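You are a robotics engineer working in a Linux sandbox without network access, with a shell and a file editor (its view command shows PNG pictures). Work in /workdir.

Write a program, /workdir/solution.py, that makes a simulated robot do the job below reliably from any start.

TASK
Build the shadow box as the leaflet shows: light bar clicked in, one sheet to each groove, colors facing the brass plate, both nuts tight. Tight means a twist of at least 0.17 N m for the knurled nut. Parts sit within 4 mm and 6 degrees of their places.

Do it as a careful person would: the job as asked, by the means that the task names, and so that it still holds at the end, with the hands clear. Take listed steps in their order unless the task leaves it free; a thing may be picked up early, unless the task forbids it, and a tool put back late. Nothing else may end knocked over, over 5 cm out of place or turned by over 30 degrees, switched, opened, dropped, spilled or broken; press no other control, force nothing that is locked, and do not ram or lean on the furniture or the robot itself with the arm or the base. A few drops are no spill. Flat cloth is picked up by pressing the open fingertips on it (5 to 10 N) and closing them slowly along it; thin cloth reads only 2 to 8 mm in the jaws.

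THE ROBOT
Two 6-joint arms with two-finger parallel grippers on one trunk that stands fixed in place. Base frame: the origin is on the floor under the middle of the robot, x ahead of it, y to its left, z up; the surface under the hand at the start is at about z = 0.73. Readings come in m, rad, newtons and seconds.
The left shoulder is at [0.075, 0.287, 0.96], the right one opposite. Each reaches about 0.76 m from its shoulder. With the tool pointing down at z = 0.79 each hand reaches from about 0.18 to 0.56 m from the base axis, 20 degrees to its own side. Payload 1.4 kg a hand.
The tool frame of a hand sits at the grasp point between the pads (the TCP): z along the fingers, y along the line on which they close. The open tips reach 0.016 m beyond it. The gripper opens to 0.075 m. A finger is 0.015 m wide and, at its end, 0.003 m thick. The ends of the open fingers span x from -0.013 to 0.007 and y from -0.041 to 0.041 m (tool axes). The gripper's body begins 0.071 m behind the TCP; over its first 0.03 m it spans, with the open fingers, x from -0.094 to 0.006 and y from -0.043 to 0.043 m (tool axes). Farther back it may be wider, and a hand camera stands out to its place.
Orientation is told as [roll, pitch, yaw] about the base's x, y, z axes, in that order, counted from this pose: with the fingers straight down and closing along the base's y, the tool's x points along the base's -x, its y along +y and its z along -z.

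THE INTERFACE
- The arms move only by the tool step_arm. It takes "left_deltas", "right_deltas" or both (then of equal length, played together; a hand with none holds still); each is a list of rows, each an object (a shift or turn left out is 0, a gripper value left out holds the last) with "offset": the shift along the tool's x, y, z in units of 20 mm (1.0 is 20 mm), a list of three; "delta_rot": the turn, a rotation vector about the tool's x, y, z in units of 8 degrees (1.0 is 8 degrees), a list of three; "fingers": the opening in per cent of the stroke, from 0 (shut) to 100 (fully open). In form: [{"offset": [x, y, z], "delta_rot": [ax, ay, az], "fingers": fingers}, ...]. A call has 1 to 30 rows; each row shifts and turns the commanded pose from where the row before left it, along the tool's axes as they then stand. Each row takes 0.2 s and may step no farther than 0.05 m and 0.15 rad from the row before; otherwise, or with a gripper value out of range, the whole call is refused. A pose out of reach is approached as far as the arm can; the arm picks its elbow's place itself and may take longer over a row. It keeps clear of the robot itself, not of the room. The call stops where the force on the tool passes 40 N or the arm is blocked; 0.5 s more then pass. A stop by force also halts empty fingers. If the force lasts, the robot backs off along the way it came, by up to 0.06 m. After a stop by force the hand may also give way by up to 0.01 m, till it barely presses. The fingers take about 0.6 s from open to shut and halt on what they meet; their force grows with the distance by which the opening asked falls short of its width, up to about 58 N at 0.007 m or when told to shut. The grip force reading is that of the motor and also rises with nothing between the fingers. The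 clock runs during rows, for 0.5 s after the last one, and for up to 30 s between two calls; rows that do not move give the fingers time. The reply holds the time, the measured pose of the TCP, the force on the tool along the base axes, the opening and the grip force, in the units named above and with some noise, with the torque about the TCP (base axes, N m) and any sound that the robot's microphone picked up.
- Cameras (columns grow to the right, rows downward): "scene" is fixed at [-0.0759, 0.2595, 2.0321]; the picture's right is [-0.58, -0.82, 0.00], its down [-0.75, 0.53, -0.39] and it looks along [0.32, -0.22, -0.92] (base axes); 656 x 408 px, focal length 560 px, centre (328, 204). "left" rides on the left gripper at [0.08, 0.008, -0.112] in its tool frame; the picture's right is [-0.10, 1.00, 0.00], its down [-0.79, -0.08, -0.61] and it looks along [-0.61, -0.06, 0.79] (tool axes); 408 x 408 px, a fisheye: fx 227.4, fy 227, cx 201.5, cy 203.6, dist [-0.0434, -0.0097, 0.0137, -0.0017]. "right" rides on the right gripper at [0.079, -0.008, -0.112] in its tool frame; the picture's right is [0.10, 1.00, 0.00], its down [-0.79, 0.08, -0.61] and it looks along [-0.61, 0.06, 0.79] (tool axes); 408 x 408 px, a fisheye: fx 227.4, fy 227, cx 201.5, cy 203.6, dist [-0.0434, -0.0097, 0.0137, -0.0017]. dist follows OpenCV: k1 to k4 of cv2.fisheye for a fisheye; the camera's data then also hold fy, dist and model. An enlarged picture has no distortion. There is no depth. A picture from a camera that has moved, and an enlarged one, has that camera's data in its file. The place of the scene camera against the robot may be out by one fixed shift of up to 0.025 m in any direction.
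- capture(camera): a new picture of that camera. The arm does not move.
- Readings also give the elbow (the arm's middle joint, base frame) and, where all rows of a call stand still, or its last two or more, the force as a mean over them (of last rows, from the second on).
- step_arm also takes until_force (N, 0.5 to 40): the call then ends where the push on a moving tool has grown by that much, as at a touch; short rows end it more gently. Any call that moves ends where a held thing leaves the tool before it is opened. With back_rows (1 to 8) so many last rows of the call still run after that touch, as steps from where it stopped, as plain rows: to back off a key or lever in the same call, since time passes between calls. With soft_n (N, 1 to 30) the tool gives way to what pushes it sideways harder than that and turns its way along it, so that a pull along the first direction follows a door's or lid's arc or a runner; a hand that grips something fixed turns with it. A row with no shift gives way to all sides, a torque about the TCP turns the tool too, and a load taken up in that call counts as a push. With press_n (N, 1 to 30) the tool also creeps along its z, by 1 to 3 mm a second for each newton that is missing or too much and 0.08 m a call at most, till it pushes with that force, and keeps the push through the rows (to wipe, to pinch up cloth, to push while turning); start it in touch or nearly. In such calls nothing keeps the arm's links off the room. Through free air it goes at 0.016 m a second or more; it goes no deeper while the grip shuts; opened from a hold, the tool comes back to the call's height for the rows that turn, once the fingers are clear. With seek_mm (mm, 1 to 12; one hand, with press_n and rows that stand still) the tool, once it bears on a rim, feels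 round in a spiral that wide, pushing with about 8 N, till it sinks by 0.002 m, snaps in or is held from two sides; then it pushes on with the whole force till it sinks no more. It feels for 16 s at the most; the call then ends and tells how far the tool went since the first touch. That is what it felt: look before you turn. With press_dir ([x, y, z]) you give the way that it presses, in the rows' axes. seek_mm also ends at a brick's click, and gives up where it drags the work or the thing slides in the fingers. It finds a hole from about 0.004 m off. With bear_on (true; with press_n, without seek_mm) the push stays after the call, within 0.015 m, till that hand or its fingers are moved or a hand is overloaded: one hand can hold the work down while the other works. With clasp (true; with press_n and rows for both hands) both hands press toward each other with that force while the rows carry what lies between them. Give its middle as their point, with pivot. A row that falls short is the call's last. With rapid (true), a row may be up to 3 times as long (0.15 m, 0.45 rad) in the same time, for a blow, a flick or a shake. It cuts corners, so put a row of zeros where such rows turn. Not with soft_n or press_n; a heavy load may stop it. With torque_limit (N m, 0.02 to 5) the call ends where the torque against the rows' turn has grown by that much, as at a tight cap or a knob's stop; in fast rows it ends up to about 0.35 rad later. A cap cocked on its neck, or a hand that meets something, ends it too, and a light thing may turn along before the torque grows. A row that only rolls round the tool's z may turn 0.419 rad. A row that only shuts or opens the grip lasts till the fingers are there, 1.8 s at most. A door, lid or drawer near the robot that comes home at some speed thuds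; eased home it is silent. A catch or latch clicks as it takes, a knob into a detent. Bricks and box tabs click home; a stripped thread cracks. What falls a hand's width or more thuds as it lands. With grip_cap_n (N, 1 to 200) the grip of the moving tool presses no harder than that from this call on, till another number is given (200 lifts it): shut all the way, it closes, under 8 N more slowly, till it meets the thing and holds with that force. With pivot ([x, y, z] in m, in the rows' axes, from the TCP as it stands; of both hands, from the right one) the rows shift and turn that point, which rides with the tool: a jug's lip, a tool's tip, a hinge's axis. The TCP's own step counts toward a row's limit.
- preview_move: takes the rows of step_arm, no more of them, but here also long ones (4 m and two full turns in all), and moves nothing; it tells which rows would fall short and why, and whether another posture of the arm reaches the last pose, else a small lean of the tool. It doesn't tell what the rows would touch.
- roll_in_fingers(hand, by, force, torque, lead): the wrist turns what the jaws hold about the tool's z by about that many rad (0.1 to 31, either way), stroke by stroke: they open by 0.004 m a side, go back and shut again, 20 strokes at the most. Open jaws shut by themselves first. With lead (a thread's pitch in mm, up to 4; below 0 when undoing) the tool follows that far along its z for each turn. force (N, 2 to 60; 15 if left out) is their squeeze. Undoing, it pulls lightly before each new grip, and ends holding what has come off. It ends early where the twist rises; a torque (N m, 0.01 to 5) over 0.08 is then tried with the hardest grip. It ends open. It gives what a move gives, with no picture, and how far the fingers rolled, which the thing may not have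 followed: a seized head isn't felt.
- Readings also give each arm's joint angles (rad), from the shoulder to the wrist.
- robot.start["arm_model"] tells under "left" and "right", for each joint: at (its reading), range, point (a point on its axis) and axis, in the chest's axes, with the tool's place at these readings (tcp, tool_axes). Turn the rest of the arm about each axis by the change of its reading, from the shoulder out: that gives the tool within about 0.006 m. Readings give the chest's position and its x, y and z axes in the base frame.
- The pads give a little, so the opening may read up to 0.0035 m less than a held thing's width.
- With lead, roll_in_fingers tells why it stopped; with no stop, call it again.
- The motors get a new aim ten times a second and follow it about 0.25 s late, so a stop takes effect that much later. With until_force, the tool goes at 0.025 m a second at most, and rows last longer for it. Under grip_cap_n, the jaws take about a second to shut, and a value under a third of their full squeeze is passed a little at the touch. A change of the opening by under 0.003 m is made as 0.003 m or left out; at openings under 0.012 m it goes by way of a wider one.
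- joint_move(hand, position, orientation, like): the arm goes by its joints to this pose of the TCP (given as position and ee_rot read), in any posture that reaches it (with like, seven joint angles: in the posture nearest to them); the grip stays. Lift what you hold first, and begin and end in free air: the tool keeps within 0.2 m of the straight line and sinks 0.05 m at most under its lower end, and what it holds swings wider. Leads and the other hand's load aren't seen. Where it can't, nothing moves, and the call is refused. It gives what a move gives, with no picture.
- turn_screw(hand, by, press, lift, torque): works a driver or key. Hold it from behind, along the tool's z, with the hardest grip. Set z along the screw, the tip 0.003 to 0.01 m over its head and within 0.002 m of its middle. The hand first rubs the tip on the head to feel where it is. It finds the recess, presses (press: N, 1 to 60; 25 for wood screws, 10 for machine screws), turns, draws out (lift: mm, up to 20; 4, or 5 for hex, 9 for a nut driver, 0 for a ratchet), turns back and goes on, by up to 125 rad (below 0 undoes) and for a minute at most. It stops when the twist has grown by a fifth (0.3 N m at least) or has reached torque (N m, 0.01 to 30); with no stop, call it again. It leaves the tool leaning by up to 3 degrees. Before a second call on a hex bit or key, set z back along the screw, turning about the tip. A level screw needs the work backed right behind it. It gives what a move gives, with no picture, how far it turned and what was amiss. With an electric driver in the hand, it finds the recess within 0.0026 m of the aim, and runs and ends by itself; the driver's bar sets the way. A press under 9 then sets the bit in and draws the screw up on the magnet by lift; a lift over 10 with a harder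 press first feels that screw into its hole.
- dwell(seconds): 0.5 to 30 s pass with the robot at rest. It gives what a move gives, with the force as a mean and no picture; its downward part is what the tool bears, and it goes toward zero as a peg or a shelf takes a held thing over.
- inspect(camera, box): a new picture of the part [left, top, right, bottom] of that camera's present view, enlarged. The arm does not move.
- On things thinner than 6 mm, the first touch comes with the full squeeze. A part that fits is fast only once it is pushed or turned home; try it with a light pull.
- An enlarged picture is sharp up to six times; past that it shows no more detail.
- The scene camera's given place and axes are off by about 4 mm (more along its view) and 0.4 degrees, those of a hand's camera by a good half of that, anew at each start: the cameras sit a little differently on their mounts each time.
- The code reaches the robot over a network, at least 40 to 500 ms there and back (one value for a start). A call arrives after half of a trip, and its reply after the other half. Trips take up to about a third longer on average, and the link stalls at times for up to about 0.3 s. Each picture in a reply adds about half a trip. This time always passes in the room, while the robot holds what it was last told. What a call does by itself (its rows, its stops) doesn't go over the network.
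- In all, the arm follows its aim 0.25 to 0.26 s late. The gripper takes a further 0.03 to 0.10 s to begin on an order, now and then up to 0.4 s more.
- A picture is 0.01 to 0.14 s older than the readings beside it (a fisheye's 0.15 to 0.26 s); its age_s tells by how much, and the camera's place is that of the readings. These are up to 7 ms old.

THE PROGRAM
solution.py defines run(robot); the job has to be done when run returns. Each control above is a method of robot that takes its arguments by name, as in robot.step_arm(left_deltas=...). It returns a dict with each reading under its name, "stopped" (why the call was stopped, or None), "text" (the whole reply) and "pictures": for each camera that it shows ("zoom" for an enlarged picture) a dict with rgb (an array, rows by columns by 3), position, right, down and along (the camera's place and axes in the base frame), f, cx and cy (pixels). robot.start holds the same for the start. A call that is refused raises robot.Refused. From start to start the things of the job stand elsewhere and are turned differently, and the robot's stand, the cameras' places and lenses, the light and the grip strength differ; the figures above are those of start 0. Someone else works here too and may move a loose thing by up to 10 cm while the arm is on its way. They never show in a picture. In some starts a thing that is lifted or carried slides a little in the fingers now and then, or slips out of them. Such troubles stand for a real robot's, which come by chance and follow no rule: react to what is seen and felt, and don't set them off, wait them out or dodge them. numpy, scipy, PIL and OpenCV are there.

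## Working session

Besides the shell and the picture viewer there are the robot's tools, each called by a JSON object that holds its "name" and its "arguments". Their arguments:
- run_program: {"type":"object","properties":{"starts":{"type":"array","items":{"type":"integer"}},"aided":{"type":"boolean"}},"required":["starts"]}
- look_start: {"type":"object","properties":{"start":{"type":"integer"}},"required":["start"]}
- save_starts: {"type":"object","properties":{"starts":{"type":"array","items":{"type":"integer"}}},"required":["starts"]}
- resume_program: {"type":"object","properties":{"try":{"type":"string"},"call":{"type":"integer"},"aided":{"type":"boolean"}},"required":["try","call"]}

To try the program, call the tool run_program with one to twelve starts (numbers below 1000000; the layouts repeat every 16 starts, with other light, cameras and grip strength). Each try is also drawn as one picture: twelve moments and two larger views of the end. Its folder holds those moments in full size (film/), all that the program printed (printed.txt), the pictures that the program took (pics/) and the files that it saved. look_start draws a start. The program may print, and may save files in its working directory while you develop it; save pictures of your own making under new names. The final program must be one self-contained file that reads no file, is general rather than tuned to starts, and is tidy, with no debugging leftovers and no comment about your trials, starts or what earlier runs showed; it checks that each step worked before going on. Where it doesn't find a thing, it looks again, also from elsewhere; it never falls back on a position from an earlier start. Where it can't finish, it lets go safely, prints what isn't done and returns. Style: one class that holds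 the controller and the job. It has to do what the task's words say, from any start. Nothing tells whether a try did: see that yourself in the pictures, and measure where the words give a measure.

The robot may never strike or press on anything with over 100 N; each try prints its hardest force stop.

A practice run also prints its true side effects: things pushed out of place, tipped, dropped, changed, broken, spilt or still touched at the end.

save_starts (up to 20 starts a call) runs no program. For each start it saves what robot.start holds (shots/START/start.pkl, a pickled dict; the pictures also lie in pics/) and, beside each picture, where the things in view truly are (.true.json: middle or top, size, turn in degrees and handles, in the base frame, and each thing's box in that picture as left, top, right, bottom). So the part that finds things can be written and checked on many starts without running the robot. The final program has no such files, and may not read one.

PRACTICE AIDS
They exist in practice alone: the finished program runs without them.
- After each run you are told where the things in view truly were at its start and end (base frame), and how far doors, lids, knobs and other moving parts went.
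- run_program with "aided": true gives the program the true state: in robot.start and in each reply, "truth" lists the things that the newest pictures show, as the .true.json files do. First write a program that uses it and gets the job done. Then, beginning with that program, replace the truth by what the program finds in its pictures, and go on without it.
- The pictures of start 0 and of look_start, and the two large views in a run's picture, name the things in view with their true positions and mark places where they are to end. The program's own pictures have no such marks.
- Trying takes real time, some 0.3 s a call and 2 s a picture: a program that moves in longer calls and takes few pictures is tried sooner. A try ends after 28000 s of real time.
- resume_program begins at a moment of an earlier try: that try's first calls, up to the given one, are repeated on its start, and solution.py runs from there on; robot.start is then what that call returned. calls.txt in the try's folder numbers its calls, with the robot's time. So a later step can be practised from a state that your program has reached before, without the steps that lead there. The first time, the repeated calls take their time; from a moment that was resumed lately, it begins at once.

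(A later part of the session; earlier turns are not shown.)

```bash
cd /workdir && ls src dev tmp | head -120 && wc -l src/*.py && cat src/a_math.py src/b_shapes.py
```

```text
dev:
b_shapes_dims.py
build.sh
dbg.py
devjob.py
e1.py
e10.py
e11.py
e12.py
e13.py
e14.py
e15.py
e16.py
e17.py
e2.py
e3.py
e4.py
e5.py
e6.py
e7.py
e8.py
e9.py
fit0.py
kin.py
lib0.py
off.py

src:
a_math.py
b_shapes.py
c_vision.py
d_filter.py
e_motion.py
f_plan.py
g_find.py
h_hold.py
i_seat.py
j_steps.py
k_main.py

tmp:
d1.txt
d2.txt
dbr.py
dry.py
e1.py
e2.py
e3.py
e4.py
e5.py
e6.py
ed.py
f1.py
f2.py
feas.py
feas2.py
feas3.py
fing.py
fing2.py
h.py
k.py
l.sh
lf.py
m.png
m1.png
mont.py
mv.py
rb.py
rec.py
res1.pkl
s.sh
s1.py
s2.py
s3.py
scenes0.png
scenes1.png
src_v1
src_v2
steps.py
sv.py
sv2.py
t1.py
t2.py
t3.py
t4.py
t5.py
t6.py
t7.py
tab.py
v.py
w.py
  201 src/a_math.py
  159 src/b_shapes.py
  143 src/c_vision.py
  336 src/d_filter.py
   96 src/e_motion.py
  140 src/f_plan.py
  202 src/g_find.py
  148 src/h_hold.py
  111 src/i_seat.py
  170 src/j_steps.py
   60 src/k_main.py
 1766 total
"""Builds the shadow box with two arms and their hand cameras.

The arms' readings are several degrees off, so the program keeps a model of the scene: the
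shape of every part, where it stands and how each arm errs. A Kalman filter fits that model
to the edges in each picture, and every move is aimed through it.
"""
from contextlib import suppress
from functools import lru_cache, partial
from itertools import chain as linked, islice, product, repeat
from types import SimpleNamespace

import cv2
import numpy as np
from scipy.optimize import linear_sum_assignment
from scipy.sparse.csgraph import dijkstra
from scipy.spatial import ConvexHull
from scipy.spatial.distance import cdist
from scipy.spatial.transform import Rotation

MM = 0.001
DEG = np.pi / 180
X, Y, Z = np.eye(3)
COMPASS = np.array([X, Y, -X, -Y])


# ---------------------------------------------------------------- rigid motions

def turn(vector):
    return cv2.Rodrigues(np.asarray(vector, float))[0]


def frame(position=(0, 0, 0), rotation=None):
    pose = np.eye(4)
    pose[:3, 3] = position
    if rotation is not None:
        pose[:3, :3] = rotation
    return pose


def spot(x=0.0, y=0.0, z=0.0, yaw=0.0):
    return frame((x, y, z), turn(Z * yaw))


def spin(vector):
    return frame(rotation=turn(vector))


def inverse(pose):
    return frame(-pose[:3, :3].T @ pose[:3, 3], pose[:3, :3].T)


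def carry(pose, points):
    return np.asarray(points) @ pose[:3, :3].T + pose[:3, 3]


def nudge(twist):
    return frame(twist[:3], turn(twist[3:]))


def twist_of(pose):
    return np.r_[pose[:3, 3], Rotation.from_matrix(pose[:3, :3]).as_rotvec()]


def adjoint(pose):
    """Maps a small motion in a frame's own axes to the same motion about the base origin."""
    rotation, matrix = pose[:3, :3], np.zeros((6, 6))
    matrix[:3, :3] = matrix[3:, 3:] = rotation
    matrix[:3, 3:] = np.cross(pose[:3, 3], rotation.T).T
    return matrix


def between(first, second, share):
    step = twist_of(inverse(first) @ second)
    return first @ nudge(step * share)


def lifted(pose, height):
    return spot(z=height) @ pose


def heading(pose):
    return np.arctan2(pose[1, 0], pose[0, 0])


def wrap(angle):
    return (angle + np.pi) % (2 * np.pi) - np.pi


def fan(yaw, width):
    """Directions about a given one (all in degrees), the nearest first."""
    return yaw + np.array(sorted(range(-width, width + 1, 15), key=abs))


def unit(vectors):
    return vectors / (np.linalg.norm(vectors, axis=-1, keepdims=True) + 1e-12)


def outside(points, low, high):
    """Distance from a box, below zero within it."""
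    gaps = np.maximum(low - points, points - high)
    return np.sqrt((gaps.clip(0) ** 2).sum(-1)) + gaps.max(-1).clip(None, 0)


# ---------------------------------------------------------------- the arms

HANDS = {"left": 1, "right": -1}
OTHER = {"left": "right", "right": "left"}
TIP = np.array([0.0, 0.0, 0.016])
DOWN = np.diag([-1.0, 1.0, -1.0])
SHOULDER = np.array([0.06, 0.3, 0.96])
SHOULDER_OUT, UPPER_ARM, WRIST = 0.02, 0.264, 0.074
FOREARM, ELBOW_BEND = np.hypot(0.245, 0.06), np.arctan2(0.06, 0.245)
TCP_FROM_WRIST = np.array([0.044, 0.0, 0.1663])
JOINT_LOW = np.array([-2.583, -1.536, ELBOW_BEND + 0.15, -1.536, 0.035, -2.059])
JOINT_HIGH = np.array([3.019, 2.059, 3.054, 1.536, 3.107, 2.059])
LINK_MASS = np.array([1.2, 1.0, 0.4, 0.4, 0.7])
STIFFNESS = np.array([80, 80, 80, 10, 10, 10])
FRICTION = np.array([0.004, 0.0005, 0.002, 0.0065, 0.007, 0.006])
FRICTION_PER_TORQUE = np.array([0, 0.0017, 0.0017, 0, 0, 0])


def pointing(yaw=0.0, tilt=0.0, lean=0.0):
    """Tool axes: fingers down, tilted away from the camera's side, leant, then turned."""
    return turn(Z * yaw) @ turn(X * lean) @ turn(-Y * tilt) @ DOWN


def pinch(point, *angles):
    """The tool's pose with its fingertips at a point (millimetres)."""
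    return frame(np.array(point) * MM, pointing(*angles)) @ frame(-TIP)


def shoulder(hand):
    return SHOULDER * [1, HANDS[hand], 1]


def chain(hand, joints):
    """A point on each joint's axis, the axes, and the tool's pose."""
    side = HANDS[hand]
    base = turn(-Z * side * joints[0])
    out, across = base[:, 0], base[:, 1]
    fore = joints[1] + joints[2] - ELBOW_BEND
    wrist = base @ turn(Y * (joints[1:4].sum() - np.pi))
    tool = wrist @ turn(X * side * (joints[4] - np.pi / 2)) @ turn(Z * side * joints[5]) @ DOWN
    links = [shoulder(hand), SHOULDER_OUT * out,
             UPPER_ARM * (np.sin(joints[1]) * out + np.cos(joints[1]) * Z),
             FOREARM * (np.sin(fore) * out + np.cos(fore) * Z), -WRIST * wrist[:, 2], np.zeros(3)]
    points = np.cumsum(links, axis=0)
    axes = np.array([-side * Z, across, across, across, side * wrist[:, 0], -side * tool[:, 2]])
    return points, axes, frame(points[5] + tool @ TCP_FROM_WRIST, tool)


def solve(hand, pose):
    """Joint angles for a tool pose; past full stretch the elbow's angle tells by how much."""
    side = HANDS[hand]
    centre = carry(pose, -TCP_FROM_WRIST) - shoulder(hand)
    azimuth = np.arctan2(centre[1], centre[0])
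    m = turn(-Z * azimuth) @ pose[:3, :3] @ DOWN
    pitch, swing = np.arctan2(m[0, 2], m[2, 2]), -np.arcsin(np.clip(m[1, 2], -1, 1))
    out = np.hypot(centre[0], centre[1]) - SHOULDER_OUT + WRIST * np.sin(pitch)
    up = centre[2] + WRIST * np.cos(pitch)
    cosine = (out ** 2 + up ** 2 - UPPER_ARM ** 2 - FOREARM ** 2) / (2 * UPPER_ARM * FOREARM)
    elbow = np.arccos(max(cosine, -1)) if cosine <= 1 else 1 - cosine
    lift = np.arctan2(out, up) - np.arctan2(FOREARM * np.sin(elbow),
                                            UPPER_ARM + FOREARM * np.cos(elbow))
    elbow += ELBOW_BEND
    return np.array([-side * azimuth, lift, elbow, pitch + np.pi - lift - elbow,
                     side * swing + np.pi / 2, side * np.arctan2(m[1, 0], m[1, 1])])


def arm_points(hand, joints):
    points = chain(hand, joints)[0]
    return np.linspace(points[1:4], points[2:5], 6)[1:].reshape(-1, 3)


def joint_room(joints):
    """Angle left to the nearest joint limit; below zero the posture is out of reach."""
    room = np.minimum(joints - JOINT_LOW, JOINT_HIGH - joints)
    room[2] /= 2
    return room.min()


def gravity_torques(points, axes, tool):
    centres = np.array([(points[1] + points[2]) / 2, (points[2] + points[3]) / 2, points[4],
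                        points[4], carry(tool, [-0.04, 0, -0.1])])
    masses = 9.8 * LINK_MASS * (np.arange(1, 6) >= np.arange(6)[:, None])
    moments = masses @ centres - masses.sum(1)[:, None] * points
    return axes[:, 1] * moments[:, 0] - axes[:, 0] * moments[:, 1]


def screws(hand, joints):
    """How each joint shifts and turns the tool."""
    points, axes, tool = chain(hand, joints)
    return np.c_[np.cross(axes, tool[:3, 3] - points), axes].T


def lag_terms(hand, joints, way):
    """How far joints lag their aim: by friction, the aim's offset, own weight and the load."""
    torques, motions = gravity_torques(*chain(hand, joints)), screws(hand, joints)
    friction = np.diag(way * (FRICTION + FRICTION_PER_TORQUE * abs(torques)))
    offset = np.linalg.solve(motions.T @ motions + 1e-4 * np.eye(6), motions.T)
    return np.c_[friction, offset, np.diag(torques / STIFFNESS)[:, 1:3], motions[2] / STIFFNESS]


# ---------------------------------------------------------------- shapes (millimetres)

def solid(points, tone=0, edges=True):
    """A convex piece. Its tone tells if its outline is darker (-1) than what lies behind."""
    hull = ConvexHull(np.array(points, float) * MM, qhull_options="Qt")
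    piece = SimpleNamespace(hulls=[hull], edges=[])
    for face, other in enumerate(hull.neighbors if edges else []):
        for k in np.flatnonzero(other > face):
            first, second = hull.equations[face, :3], hull.equations[other[k], :3]
            if first @ second < 0.9999:
                ends = hull.points[np.delete(hull.simplices[face], k)]
                piece.edges.append([*ends.ravel(), *first, *second, first @ second > 0.85, tone])
    return piece


def block(xs, ys, zs, **kind):
    return solid(list(product(xs, ys, zs)), **kind)


def ring(x, y, z, radius, count=24):
    angles = np.arange(count) * 2 * np.pi / count
    return [(x + radius * np.cos(a), y + radius * np.sin(a), z) for a in angles]


def rod(x, y, radius, low, high, count=24, **kind):
    return solid(ring(x, y, low, radius, count) + ring(x, y, high, radius, count), **kind)


def lines(points, normal, closed=True):
    """Edges that lie in a face: the rim of a slot, the border of a print."""
    points = np.array(points, float) * MM
    pairs = list(zip(points, np.roll(points, -1, axis=0)))[:None if closed else -1]
    return SimpleNamespace(hulls=[], edges=[[*a, *b, *normal, *normal, False, 0] for a, b in pairs])


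def rectangle(xs, ys, z):
    return lines([(xs[0], ys[0], z), (xs[1], ys[0], z), (xs[1], ys[1], z), (xs[0], ys[1], z)], Z)


def skin(hulls, spacing=9 * MM):
    """Points spread over the faces of convex pieces."""
    points = []
    for a, b, c in np.vstack([hull.points[hull.simplices] for hull in hulls]):
        count = int(1.5 * np.linalg.norm([b - a, c - b, a - c], axis=1).max() / spacing) + 1
        i, j = np.triu_indices(count + 1)
        points.append(a + np.outer(j, b - a) / count + np.outer(i, c - b) / count)
    points = np.vstack(points)
    spaced = points[np.unique(np.round(points / spacing), axis=0, return_index=True)[1]]
    return np.vstack([spaced] + [hull.points[hull.vertices] for hull in hulls])


def shape(*pieces, width=0, colour=None, fallen=()):
    """Edges to be seen, planes that hide, boxes to keep clear of, and the ways it may rest."""
    hulls = [hull for piece in pieces for hull in piece.hulls]
    return SimpleNamespace(edges=np.array([e for piece in pieces for e in piece.edges], float),
                           planes=[np.unique(hull.equations.round(7), axis=0) for hull in hulls],
                           boxes=np.array([(hull.min_bound, hull.max_bound) for hull in hulls]),
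                           corners=np.vstack([hull.points[hull.vertices] for hull in hulls]),
                           skin=skin(hulls), width=width * MM, colour=colour,
                           rests=[np.eye(4), *fallen])


def both(size):
    return -size, size


def plinth_shape():
    pieces = [block(both(112), both(62), (0, 26), tone=-1), rectangle(both(60.4), (30.45, 39.55), 26),
              lines([(x, -62.6, z) for x, z in ((-35, 6), (35, 6), (35, 20), (-35, 20))], -Y)]
    for s in both(1):
        pieces += [rectangle((s * 71, s * 85.5), both(50.25), 26), 
                   solid([p for z, r in ((25, 3), (164.5, 3), (167, 1.5)) for p in ring(s * 99, 0, z, r, 16)])]
    return shape(*pieces, width=22.5, colour=WALNUT)


def side_shape():
    body = block(both(7), both(50), (0, 132), tone=-1)
    body.edges = [e for e in body.edges if min(e[0], e[3]) < 0 or min(e[2], e[5]) < MM]
    teeth, grooves = [(7, -50, 132)], []
    for y in np.arange(-3, 4) * 14:
        teeth += [(7, y - 3.8, 132), (-1, y - 3.8, 132), (-1, y + 3.8, 132), (7, y + 3.8, 132)]
        wall = [(3.8, 132), (1.75, 123), (1.75, 17)]
        grooves.append(lines([(7, y - w, z) for w, z in wall] + [(7, y + w, z) for w, z in wall[::-1]],
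                             X, closed=False))
    return shape(body, *grooves, lines(teeth + [(7, 50, 132)], Z, closed=False), width=14,
                 colour=WALNUT)


def bar_shape():
    places = (np.arange(8) - 3.5) * 14.3
    lamps = [rectangle((x - 2.63, x + 2.63), both(2.63), 18.2) for x in places]
    return shape(block(both(60), both(4.3), (0, 18)), *lamps, width=8.6, colour=WHITE,
                 fallen=[frame((0, 9 * MM, 4.3 * MM), turn(X * np.pi / 2))])


def lid_shape():
    holes = [lines(ring(x, 0, 12, 3.5, 12), Z) for x in both(99)]
    return shape(block(both(112), both(62), (0, 12), tone=-1), rod(0, 0, 11, 24, 36, edges=False),
                 *holes, width=22, colour=WALNUT)


def nut_shape():
    return shape(rod(0, 0, 11.2, 4, 14), rod(0, 0, 6.5, 0, 5, 12), lines(ring(0, 0, 14, 3.3, 12), Z),
                 width=22.4, colour=BRASS)


def tray_shape(sheet_racks, side_racks=()):
    pieces = []
    for s in both(1):
        for inset in (0, 3.8):
            pieces += [lines([(s * (130 - inset), y, 12) for y in both(152)], Z, closed=False),
                       lines([(x, s * (160 - inset), 12) for x in both(122)], Z, closed=False)]
        pieces += [block((s * 130, s * 126), both(160), (0, 12), edges=False),
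                   block(both(130), (s * 160, s * 156), (0, 12), edges=False)]
        pieces += [block((x - 55, x + 55), (y + s * 1.8, y + s * 8.2), (5, 24)) for x, y in sheet_racks]
        pieces += [block((x + s * 8, x + s * 14.3), (y - 35, y + 35), (5, 21)) for x, y in side_racks]
    return shape(block(both(126), both(156), (0, 5), edges=False), *pieces, width=3.8)


@lru_cache(maxsize=None)
def hand_shape(gap):
    """Fingers, rails, motor and camera in the tool frame, for an opening in millimetres."""
    pieces = [block((-95, 8), both(44), (-95, -62), edges=False),
              rod(-44, 0, 30, -200, -93, 8, edges=False),
              block((-14, 72), both(13), (-127, -116), edges=False)]
    sections = [(16, -4.5, 3), (-10, -30, 8), (-32, -52, 19), (-53, -97, 31), (-68, -97, 31)]
    for s, pair in product(both(1), zip(sections, sections[1:])):
        pieces.append(solid([(x, s * (gap / 2 + y), z) for z, back, thick in pair
                             for x in (back, 7) for y in (0, thick)], edges=False))
    for s, ends in product(both(1), FINGER_OUTLINE):
        pieces.append(lines([(x, s * (gap / 2 + y), z) for x, y, z in ends], X, closed=False))
    form = shape(*pieces, block((72, 104), both(20), (-137, -105), edges=False))
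    form.planes.pop()
    return form


FINGER_OUTLINE = [((7, 1, 15.1), (7, 2.6, 15.1)), ((7, 3.35, 12), (7, 6, -3)),
                  ((-4.1, 0, 16), (-19.9, 0, -3))]
WALNUT, BRASS, WHITE = (108, 79, 65), (220, 190, 80), (300, 295, 270)
PAPER_RACKS = [(-38, y) for y in (-124, -62, 0, 62, 124)]
SIDE_RACKS = [(95, -75), (95, 75)]
WOOD_RACKS = [(0, 78), (0, 128)]
PLINTH, SIDE, BAR, LID, NUT = plinth_shape(), side_shape(), bar_shape(), lid_shape(), nut_shape()
SHEET = shape(block(both(76.4), both(1.2), (0, 112)), width=2.4)
SHEET_BORDER = MM * np.array([(x, -1.2, z) for x in range(-70, 71, 10) for z in range(67, 108, 10)
                              if abs(x) == 70 or z == 107])
# The sheets with their colours, in the order of their grooves from the back.
SHEETS = {"back board": (190, 160, 55), "moon": (105, 135, 165), "fir": (75, 118, 85),
          "squirrel": (115, 60, 55), "cat": (172, 105, 60), "rabbit": (45, 45, 45),
          "front pane": (200, 195, 185)}
TRAYS = {"left": "paper tray", "right": "wood tray"}
RACKED = {"left": list(SHEETS)[1:-1], "right": ["back board", "front pane"]}
NUTS = {"left": "left nut", "right": "right nut"}
BASES = ["paper tray", "wood tray", "plinth"]
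LOOSE = {"lid": LID, "light bar": BAR, "right nut": NUT, "left nut": NUT}
PAPER_TRAY, WOOD_TRAY = tray_shape(PAPER_RACKS, SIDE_RACKS), tray_shape(WOOD_RACKS)
TABLE, TRAY_FLOOR, SHELF_FRONT = 0.73, 5 * MM, 0.16
```

```bash
cd /workdir && cat src/c_vision.py src/d_filter.py
```

```text
# ---------------------------------------------------------------- pictures

def project(picture, points):
    """Pixels of points given in the camera's frame."""
    if "dist" in picture:
        radius = np.hypot(points[..., 0], points[..., 1]) + 1e-12
        angle = np.arctan2(radius, points[..., 2])
        scale = angle * np.polyval([*picture["dist"][::-1], 1], angle ** 2) / radius
    else:
        scale = 1 / np.maximum(points[..., 2], 1e-6)
    focal = picture["f"], picture.get("fy", picture["f"])
    return points[..., :2] * scale[..., None] * focal + (picture["cx"], picture["cy"])


def in_picture(picture, pixels, border=3):
    size = np.array(picture["rgb"].shape[1::-1])
    inside = ((pixels > border) & (pixels < size - border)).all(-1)
    if "dist" in picture:
        inside &= np.linalg.norm(pixels - size / 2, axis=-1) < 0.53 * size[0]
    return inside


def pick(image, pixels):
    grid = (pixels - 0.5).astype(np.float32)
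    return cv2.remap(image, grid[..., 0], grid[..., 1], cv2.INTER_LINEAR,
                     borderMode=cv2.BORDER_REPLICATE)


def tint(colours):
    """Colours as points that lie the closer together the more alike they look."""
    red, green, blue = np.moveaxis(np.asarray(colours, np.float32), -1, 0)
    total = red + green + blue + 30
    return np.stack([(red - green) / total, (green - blue) / total, 0.08 * np.log(total)], axis=-1)


def likeness(colours, wanted):
    tolerance = 0.035 + 0.2 * np.linalg.norm(tint(wanted)[:2])
    return np.exp(-0.5 * ((tint(colours) - tint(wanted)) ** 2).sum(-1) / tolerance ** 2)


def edge_fields(view):
    """For eight courses, how clearly an edge of that course passes near each pixel."""
    slopes = np.stack([cv2.Sobel(view, -1, 0, 1), cv2.Sobel(view, -1, 1, 0)], axis=-1) / 4
    brightness = view.mean(2) + 30
    fields = []
    for angle in np.arange(8) * np.pi / 8:
        across = slopes @ np.float32([-np.sin(angle), np.cos(angle)])
        along = slopes @ np.float32([np.cos(angle), np.sin(angle)])
        contrast = (np.linalg.norm(across, axis=2) - 2 * np.linalg.norm(along, axis=2)) / brightness
        contrast = cv2.GaussianBlur(contrast, (0, 0), 1).clip(0)
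        field = cv2.dilate(contrast / (contrast + 0.08), np.ones((3, 3)))
        fields.append(cv2.GaussianBlur(field, (0, 0), 1))
    return [field - 0.5 * cv2.blur(field, (25, 25)) for field in fields]


def template(form, rest):
    """A resting shape from above: marks on its edges, their courses, spots on it and round it."""
    edges = form.edges[(form.edges[:, 6:12].reshape(-1, 2, 3) @ rest[2, :3]).max(1) > 0.99]
    starts, ends = carry(rest, edges[:, :3]), carry(rest, edges[:, 3:6])
    run = np.r_[0, np.cumsum(np.linalg.norm(ends - starts, axis=1))]
    places = np.interp((np.arange(120) + 0.5) / 120 * run[-1], run, range(len(run)))
    which = places.astype(int)
    courses = (ends - starts)[which]
    marks = starts[which] + (places - which)[:, None] * courses
    top, half = Z * np.median(marks[:, 2]), np.ptp(marks, axis=0) / 2
    spots = top + half * [(x, y, 0) for x in np.linspace(-0.7, 0.7, 6) for y in both(0.4)]
    rim = COMPASS * (half + 7 * MM)
    halo = [top + rim[k] + np.outer(np.linspace(-0.4, 0.4, 5), rim[k - 1]) for k in range(4)]
    return marks, np.arctan2(courses[:, 1], courses[:, 0]), spots, halo


def screened(points, eye, planes):
    """Which points a convex piece hides from the eye."""
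    start = points @ planes[:, :3].T + planes[:, 3] + 0.25 * MM
    slope = planes[:, :3] @ eye + planes[:, 3] + 0.25 * MM - start
    share = -start / np.where(abs(slope) < 1e-12, 1e-12, slope)
    enters = np.where(slope < 0, share, 0).max(1, initial=0)
    leaves = np.where(slope >= 0, share, 1).min(1, initial=1)
    return enters < leaves


def edge_profiles(picture, marks, reach):
    """Strength (0 to 1) and slope of colour steps across each mark, at half-pixel steps."""
    steps = np.arange(-2 * reach - 1, 2 * reach + 2) / 2
    across = marks.pixels[:, None] + steps[:, None] * marks.normals[:, None]
    along = marks.normals[:, None, ::-1] * (-1.5, 1.5)
    strips = [pick(picture["smooth"], across + k * along) for k in (-1, 0, 1)]
    strip = sum(strips) / 3
    change = strip[:, 2:] - strip[:, :-2]
    slope = np.linalg.norm(change, axis=2)
    askew = np.linalg.norm(strips[2] - strips[0], axis=2)[:, 1:-1] / 3
    contrast = (slope - askew - picture["grain"]) / (strip[:, 1:-1].mean(2) + 30)
    strength = np.clip(contrast / 0.07, 0, None)
    strength = strength / (1 + strength)
    strength[change.sum(2) * marks.tones[:, None] > 0] *= 0.3
    peak = np.zeros_like(slope, bool)
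    peak[:, 1:-1] = (slope[:, 1:-1] >= slope[:, 2:]) & (slope[:, 1:-1] > slope[:, :-2])
    return strength * peak * in_picture(picture, across[:, 1:-1], 1), slope


def nearest_edges(strength, slope, spread):
    """Distance to the likeliest edge across each mark, and that edge's strength."""
    steps = (np.arange(strength.shape[1]) - strength.shape[1] // 2) / 2
    best = (strength * np.exp(-0.5 * (steps / spread) ** 2)).argmax(1).clip(1, len(steps) - 2)
    rows = np.arange(len(best))
    before, middle, after = (slope[rows, best + k] for k in (-1, 0, 1))
    shift = (before - after) / np.minimum(2 * (before - 2 * middle + after), -1e-6)
    return steps[best] + shift.clip(-0.5, 0.5) / 2, strength[rows, best]


def all_round(marks):
    """How well the marks lie on edges, with each of the four sides counted alike."""
    outward = np.sign((marks.normals * (marks.pixels - marks.pixels.mean(0))).sum(1))
    angles = np.arctan2(*marks.normals.T * outward)
    sides = np.round((angles - np.angle(np.exp(2j * angles).sum()) / 2) / (np.pi / 2)) % 4
    return np.mean([marks.hits[sides == k].sum() / ((sides == k).sum() + 0.5) for k in range(4)])


def likeliest_shift(strength, modes, rng):
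    """Anneals a swarm over the uncertain directions; modes holds pixels per sigma."""
    sizes = np.sqrt((modes ** 2).mean(0))
    swarm = rng.normal(size=(1500, len(sizes))) * 1.3
    swarm[0] = 0
    middle, rows = strength.shape[1] // 2, np.arange(len(strength)) * strength.shape[1]
    blur = max(sizes[0] / 2.5, 1.2)
    while True:
        width = int(4 * blur) + 1
        field = strength.copy()
        for k in range(1, width):
            fade = np.exp(-0.5 * (k / 2 / blur) ** 2)
            np.maximum(field[:, k:], strength[:, :-k] * fade, out=field[:, k:])
            np.maximum(field[:, :-k], strength[:, k:] * fade, out=field[:, :-k])
        cells = (swarm @ modes.T * 2 + middle + 0.5).astype(int).clip(0, 2 * middle)
        scores = field.ravel()[cells + rows].mean(1) - 0.002 * (swarm ** 2).sum(1)
        elite = swarm[np.argsort(-scores)[:100]]
        if blur < 0.8:
            return elite[0]
        swarm = np.repeat(elite, 12, axis=0)
        swarm += rng.normal(size=swarm.shape) * np.minimum(0.5 * blur / sizes, 0.6)
        swarm[:100] = elite
        blur /= 1.3


# ---------------------------------------------------------------- the job

# An arm's errors: joint zeros, sag per N m, its base, its camera's mount, and what is left.
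ZERO, SAG, BASE, MOUNT, REST = (slice(6 * k, 6 * k + 6) for k in range(5))
REST_SPREAD = np.repeat([0.7 * MM, 0.2 * DEG], 3)
ARM_SPREAD = np.r_[np.array([1, 1, 1, 2.5, 2.5, 2.5]) * DEG,
                   np.array([0.01, 0.1, 0.15, 0.6, 0.6, 0.01]) * DEG,
                   np.repeat([5 * MM, 0.6 * DEG], 3), np.repeat([2 * MM, 0.25 * DEG], 3), REST_SPREAD]
ARM_STRAY = ARM_SPREAD * np.repeat([0.1, 0.1, 0.1, 0, 2], 6)
# What makes an arm lag its aim, in the order of lag_terms.
OFFSET, WEIGHT = slice(6, 12), slice(14, 15)
LAG_SPREAD = np.r_[np.full(6, 0.3), np.repeat([1.5 * MM, 0.25 * DEG], 3), 0.04, 0.04, 0.5]
LAG_DRIFT = np.r_[np.full(6, 0.02), np.repeat([0.5 * MM, 0.1 * DEG], 3), 0.005, 0.005, 0.02]
# The shares of a shape's edges that a picture has to show: to follow it, and to find it anew.
FOUND, LIKELY, SURE, CLEAR = 0.48, 0.56, 0.7, 0.75
AIM_SCATTER = np.repeat([0.5 * MM, 0.13 * DEG], 3)


def spread(x=0.05, y=0.05, z=0.05, roll=0.02, pitch=0.02, yaw=0.02):
    """Standard deviations of a pose, from millimetres and degrees."""
    return np.array([x * MM, y * MM, z * MM, roll * DEG, pitch * DEG, yaw * DEG])


class Setback(Exception):
    """A step has not worked; lost names the parts that may not be where they are thought to be."""

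    def __init__(self, message, *lost):
        super().__init__(message)
        self.lost = lost


class ShadowBoxJob:
    def __init__(self, robot):
        self.robot = robot
        self.rng = np.random.default_rng(0)
        self.parts = {}
        self.furniture = {"table": [(-1, -2, 0), (2, 2, TABLE)],
                          "shelf": [(-0.3, -0.44, 0.79), (SHELF_FRONT, 0.44, 0.875)],
                          "trunk": [(-0.3, -0.2, 0), (0.02, 0.2, 2)]}
        self.slid = dict.fromkeys(HANDS, 0.0)
        self.arms = {hand: SimpleNamespace(index=30 * k, errors=np.zeros(30), joints=None)
                     for k, hand in enumerate(HANDS)}
        self.covariance = np.diag(np.tile(ARM_SPREAD, 2) ** 2)
        self.note(robot.start)
        self.lenses = {hand: robot.start["pictures"][hand] for hand in HANDS}
        for hand, arm in self.arms.items():
            arm.mount = inverse(arm.read) @ self.given_camera(self.lenses[hand])
            arm.aim, arm.wish, arm.way = arm.read, arm.joints, np.zeros(6)
            arm.lag, arm.trust = np.r_[np.ones(6), np.zeros(9)], np.diag(LAG_SPREAD ** 2)
        self.list_parts()

    # ------------------------------------------------------------ the model of the scene

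    def list_parts(self):
        """Enters all parts, with the place where the search for each is to begin."""
        self.put("plinth", spot(0.38, 0, TABLE), spread(), form=PLINTH)
        for hand, form, racks in (("left", PAPER_TRAY, PAPER_RACKS), ("right", WOOD_TRAY, WOOD_RACKS)):
            self.put(TRAYS[hand], spot(0.39, 0.3 * HANDS[hand], TABLE, -np.pi / 2), spread(), form=form)
            for name, rack in zip(RACKED[hand], racks):
                self.put(name, spot(*np.array(rack) * MM, TRAY_FLOOR),
                         spread(2, 0.5, 0.2, 2.5, 0.1, 0.5), TRAYS[hand], SHEET)
        for hand, rack in zip(HANDS, SIDE_RACKS):
            self.put(hand + " side", spot(*np.array(rack) * MM, TRAY_FLOOR),
                     spread(1, 3, 0.2, 0.2, 1.5, 1), "paper tray", SIDE)
        for name, form in LOOSE.items():
            self.put(name, spot(z=TRAY_FLOOR), spread(), "wood tray", form)
        self.missing = {*BASES, *LOOSE}

    def note(self, reply):
        """Takes in the readings; the farther an arm has gone, the less its last sight holds."""
        self.reply = reply
        for hand, arm in self.arms.items():
            angles = Rotation.from_euler("xyz", reply[hand + "_ee_rot"]).as_matrix()
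            arm.read = frame(reply[hand + "_position"], angles @ DOWN)
            arm.gap = reply[hand + "_finger_gap"]
            arm.force = np.array(reply[hand + "_force"])
            joints = solve(hand, arm.read)
            if arm.joints is not None:
                self.fade(arm, np.exp(-0.01 - np.linalg.norm(joints - arm.joints) / 0.8))
            arm.joints = joints

    def fade(self, arm, kept):
        rest = np.arange(30)[REST] + arm.index
        arm.errors[REST] *= kept
        self.covariance[rest] *= kept
        self.covariance[:, rest] *= kept
        self.covariance[rest, rest] += REST_SPREAD ** 2 * (1 - kept ** 2)

    @staticmethod
    def given_camera(picture):
        axes = np.array([picture["right"], picture["down"], picture["along"]]).T
        return frame(picture["position"], Rotation.from_matrix(axes).as_matrix())

    def put(self, name, pose, doubt, parent=None, form=None):
        """Enters a part anew, at a pose in its parent's frame: a part, a hand or the room."""
        if name not in self.parts:
            self.parts[name] = SimpleNamespace(index=len(self.covariance), form=form)
            self.covariance = np.pad(self.covariance, (0, 6))
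        part = self.parts[name]
        part.pose, part.parent = pose, parent
        own = np.arange(6) + part.index
        self.covariance[own] = self.covariance[:, own] = 0
        self.covariance[own, own] = doubt ** 2

    def loosen(self, name, doubt):
        """Adds doubt to a part's pose: in its own axes, or in the tool's if it is held."""
        part = self.parts[name]
        modes = adjoint(inverse(part.pose) if part.parent in HANDS else np.eye(4)) * doubt
        own = slice(part.index, part.index + 6)
        self.covariance[own, own] += modes @ modes.T

    def true_tool(self, hand, joints):
        """Where the tool truly is at these readings, and how that follows from the errors."""
        arm, base = self.arms[hand], frame(shoulder(hand))
        torques = gravity_torques(*chain(hand, joints))
        points, axes, tool = chain(hand, joints + arm.errors[ZERO] + arm.errors[SAG] * torques)
        tool = base @ nudge(arm.errors[BASE]) @ inverse(base) @ tool @ nudge(arm.errors[REST])
        slopes = np.zeros((6, len(self.covariance)))
        own = slopes[:, arm.index:arm.index + 30]
        own[:, ZERO] = np.c_[np.cross(points, axes), axes].T
        own[:, SAG] = own[:, ZERO] * torques
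        own[:, BASE], own[:, REST] = adjoint(base), adjoint(tool)
        return tool, slopes

    def locate(self, name):
        """Pose of a part or a tool in the room, with its slopes along the filter's state."""
        if name is None:
            return np.eye(4), np.zeros((6, len(self.covariance)))
        if name in self.arms:
            return self.true_tool(name, self.arms[name].joints)
        part = self.parts[name]
        pose, slopes = self.locate(part.parent)
        pose = pose @ part.pose
        slopes[:, part.index:part.index + 6] = adjoint(pose)
        return pose, slopes

    def where(self, name):
        return self.locate(name)[0]

    def camera(self, hand):
        arm = self.arms[hand]
        pose, slopes = self.locate(hand)
        pose = pose @ arm.mount @ nudge(arm.errors[MOUNT])
        slopes[:, arm.index:arm.index + 30][:, MOUNT] = adjoint(pose)
        return pose, slopes

    def state(self):
        return ({hand: arm.errors.copy() for hand, arm in self.arms.items()},
                {name: part.pose for name, part in self.parts.items()})

    def set_state(self, state, change):
        for hand, arm in self.arms.items():
            arm.errors = state[0][hand] + change[arm.index:arm.index + 30]
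        for name, part in self.parts.items():
            part.pose = state[1][name] @ nudge(change[part.index:part.index + 6])

    # ------------------------------------------------------------ seeing

    def photo(self, hand, points=None, margin=8):
        """A picture from a hand, enlarged about these points if any are given."""
        if points is None:
            picture = self.robot.capture(camera=hand)["pictures"][hand]
        else:
            lens = self.lenses[hand]
            pixels = project(lens, carry(inverse(self.camera(hand)[0]), points))
            size = np.array(lens["rgb"].shape[1::-1])
            pixels = pixels.clip(0.08 * size, 0.92 * size)
            middle = (pixels.min(0) + pixels.max(0)) / 2
            half = np.maximum(np.ptp(pixels, axis=0) / 2 + margin, 30)
            box = np.r_[middle - half, middle + half].clip(*np.outer((0.04, 0.96), np.tile(size, 2)))
            picture = self.robot.inspect(camera=hand, box=[int(v) for v in box])["pictures"]["zoom"]
        return self.develop(hand, picture)

    def develop(self, hand, picture):
        smooth = cv2.GaussianBlur(picture["rgb"].astype(np.float32), (0, 0), 0.6)
        grain = np.median(np.linalg.norm(smooth[:, 1:] - smooth[:, :-1], axis=2))
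        return dict(picture, hand=hand, smooth=smooth, grain=0.5 * grain + 0.3)

    def in_sight(self, points, eye, gone=None):
        """Which points no part and no hand hides."""
        seen = np.ones(len(points), bool)
        for name, form in self.things().items():
            back = inverse(self.where(name))
            own, own_eye = carry(back, points), carry(back, eye)
            for planes in form.planes * (name != gone):
                seen[seen] = ~screened(own[seen], own_eye, planes)
        return seen

    def marks_on(self, picture, names):
        """Points along the parts' edges that the picture should show."""
        camera = self.camera(picture["hand"])[0]
        found = []
        for number, name in enumerate(names):
            pose, edges = self.where(name), self.things()[name].edges
            to_camera = inverse(camera) @ pose
            rays = unit(inverse(to_camera)[:3, 3] - edges[:, :3])
            facing = np.c_[(edges[:, 6:9] * rays).sum(1), (edges[:, 9:12] * rays).sum(1)]
            outline = facing.prod(1) < 0
            shown = outline | (facing.min(1) > 0) & (edges[:, 12] == 0)
            ends = project(picture, carry(to_camera, edges[:, :6].reshape(-1, 2, 3)))
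            lengths = np.linalg.norm(ends[:, 1] - ends[:, 0], axis=1)
            counts = np.round(np.minimum(lengths / 5, 150) + 0.15).astype(int) * shown
            which = np.repeat(np.arange(len(edges)), counts)
            share = (np.arange(len(which)) - (np.cumsum(counts) - counts)[which] + 0.5) / counts[which]
            edges, course = edges[which], edges[which, 3:6] - edges[which, :3]
            own = edges[:, :3] + share[:, None] * course
            found.append(np.c_[carry(pose, own), own, unit(course), edges[:, 6:9] + edges[:, 9:12],
                               edges[:, 13] * outline[which], np.full(len(own), number), which, share])
        table = np.vstack(found)
        ahead = carry(inverse(camera), table[:, :3])
        table = table[in_picture(picture, project(picture, ahead)) & (ahead[:, 2] > 0.01)]
        table = table[self.in_sight(table[:, :3], camera[:3, 3])]
        return SimpleNamespace(own=table[:, 3:6], course=table[:, 6:9], outward=table[:, 9:12],
                               tone=table[:, 12], part=table[:, 13].astype(int), names=names,
                               edge=table[:, 14].astype(int), share=table[:, 15])

    def lay(self, picture, marks):
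        """Lays the marks over the picture; slopes tells how the state shifts them crosswise."""
        camera, camera_slopes = self.camera(picture["hand"])
        count = len(marks.own)
        marks.pixels, marks.normals = np.zeros((2, count, 2))
        marks.tones, marks.scales = np.zeros((2, count))
        marks.slopes = np.zeros((count, len(self.covariance)))
        for number, name in enumerate(marks.names):
            mine = marks.part == number
            pose, slopes = self.locate(name)
            points = carry(pose, marks.own[mine])
            pixels = project(picture, carry(inverse(camera), points))
            flow = np.stack([project(picture, carry(inverse(camera), points + 1e-5 * axis)) - pixels
                             for axis in np.eye(3)], axis=2) / 1e-5
            normals = unit(np.einsum("nij,nj->ni", flow, marks.course[mine] @ pose[:3, :3].T))
            normals = normals[:, ::-1] * (-1, 1)
            pull = np.einsum("ni,nij->nj", normals, flow)
            outward = (pull * (marks.outward[mine] @ pose[:3, :3].T)).sum(1)
            marks.pixels[mine], marks.normals[mine] = pixels, normals
            marks.tones[mine] = marks.tone[mine] * np.sign(outward)
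            marks.scales[mine] = np.linalg.norm(pull, axis=1)
            marks.slopes[mine] = np.c_[pull, np.cross(points, pull)] @ (slopes - camera_slopes)

    def match(self, picture, names):
        """Fits the named parts to a picture and returns the fit, without taking it over."""
        start, change = self.state(), np.zeros(len(self.covariance))
        values, vectors = np.linalg.eigh(self.covariance)
        root = vectors * np.sqrt(values.clip(0))
        fit = SimpleNamespace(start=start, change=change, covariance=self.covariance, quality=0.0,
                              first=0.0, likeness=0.0, evidence=-np.inf, count=0, surprise=0.0)
        marks = self.marks_on(picture, names)
        if len(marks.own) < 30:
            return fit
        self.lay(picture, marks)
        modes = marks.slopes @ root
        reach = int(min(3 * np.sqrt((modes ** 2).sum(1).max()) + 4, 90))
        _, sizes, ways = np.linalg.svd(modes, full_matrices=False)
        ways = ways[sizes > 0.5 * np.sqrt(len(modes))][:8]
        white = np.zeros(len(root))
        if len(ways):
            few = slice(None, None, len(modes) // 500 + 1)
            strength = edge_profiles(picture, marks, reach)[0]
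            white = likeliest_shift(strength[few], modes[few] @ ways.T, self.rng) @ ways
        for number, slack in enumerate((3.0, 2.0, 1.5, 1.0, 1.0)):
            self.set_state(start, root @ white)
            if number in (0, 2):
                marks = self.marks_on(picture, names)
            if len(marks.own) < 30:
                self.set_state(start, change)
                return fit
            self.lay(picture, marks)
            noise = np.hypot(0.35, 0.12 * MM * marks.scales)
            offsets, strength = nearest_edges(*edge_profiles(picture, marks, 7), 1.5 * slack * noise[:, None] / 0.5)
            modes, step = marks.slopes @ root, np.zeros(len(root))
            for _ in range(3):
                misses = (offsets - modes @ step) / (slack * noise)
                weights = strength / (1 + misses ** 2 / 2) ** 2 / (2.5 * noise) ** 2
                information = np.eye(len(root)) + modes.T @ (modes * weights[:, None])
                step = np.linalg.solve(information, modes.T @ (weights * offsets) - white)
            white = white + step
        misses = (offsets - modes @ step) / noise
        marks.hits = np.minimum(2 * strength, 1) * np.exp(-misses ** 2 / 4.5)
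        fit.change, fit.covariance = root @ white, root @ np.linalg.solve(information, root.T)
        first, others = marks.hits[marks.part == 0], marks.hits[marks.part > 0]
        fit.first = (first.sum() + 2) / (len(first) + 4)
        fit.quality = min(marks.hits.mean(), fit.first, (others.sum() + 10) / (len(others) + 10) + 0.1)
        fit.likeness = min(fit.quality, all_round(marks))
        fit.evidence = (marks.hits - 0.4).sum()
        fit.count, fit.surprise = len(misses), np.linalg.norm(white)
        fit.marks = marks
        self.set_state(start, change)
        return fit

    def adopt(self, fit):
        self.set_state(fit.start, fit.change)
        self.covariance = (fit.covariance + fit.covariance.T) / 2

    def match_astray(self, picture, names, strays=(), swing=0):
        """Like match, but for an arm and parts that are farther off, or a load that has swung."""
        state, covariance = self.state(), self.covariance.copy()
        own = np.arange(30) + self.arms[picture["hand"]].index
        self.covariance[own, own] += ARM_STRAY ** 2
        for name, doubt in strays:
            self.loosen(name, doubt)
        if swing:
            part = self.parts[names[0]]
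            part.pose = frame(TIP) @ spin(Y * swing * DEG) @ frame(-TIP) @ part.pose
        fit = self.match(picture, names)
        self.set_state(state, 0 * fit.change)
        self.covariance = covariance
        return fit

    def see(self, picture, *names, strays=()):
        """Updates the model if the named parts are in a picture; strays tell how they may be off."""
        best = self.match(picture, names)
        held = bool(strays) and names[0] in self.load("left") + self.load("right")
        guesses = [([], 0)] + [([stray], 0) for stray in strays]
        guesses += [(strays[:1], way * swing) for swing in (7, 14, 21, 28) * held for way in both(1)]
        for stray, swing in guesses:
            if best.first < SURE if swing else best.quality < CLEAR:
                fit = self.match_astray(picture, names, stray, swing)
                best = fit if fit.quality > best.quality + 0.05 else best
        if best.quality >= FOUND:
            self.adopt(best)
        return best.quality >= FOUND

    def outline(self, name, margin=0.0):
        corners = carry(self.where(name), self.parts[name].form.corners)
        return np.vstack(corners + margin * COMPASS[:, None])

    def look(self, hand, *names, about=None, strays=()):
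        """Takes an enlarged picture of parts and tells if they were found in it."""
        picture = self.photo(hand, self.outline(names[0], 0.015) if about is None else about)
        return self.see(picture, *names, strays=strays)

    def sight_fingers(self, hand):
        """The fingertips show how the camera sits on its mount."""
        self.grip(hand, 0.03)
        self.look(hand, hand, about=carry(self.where(hand), [(0, -0.025, 0.016), (0, 0.025, -0.02)]))
```

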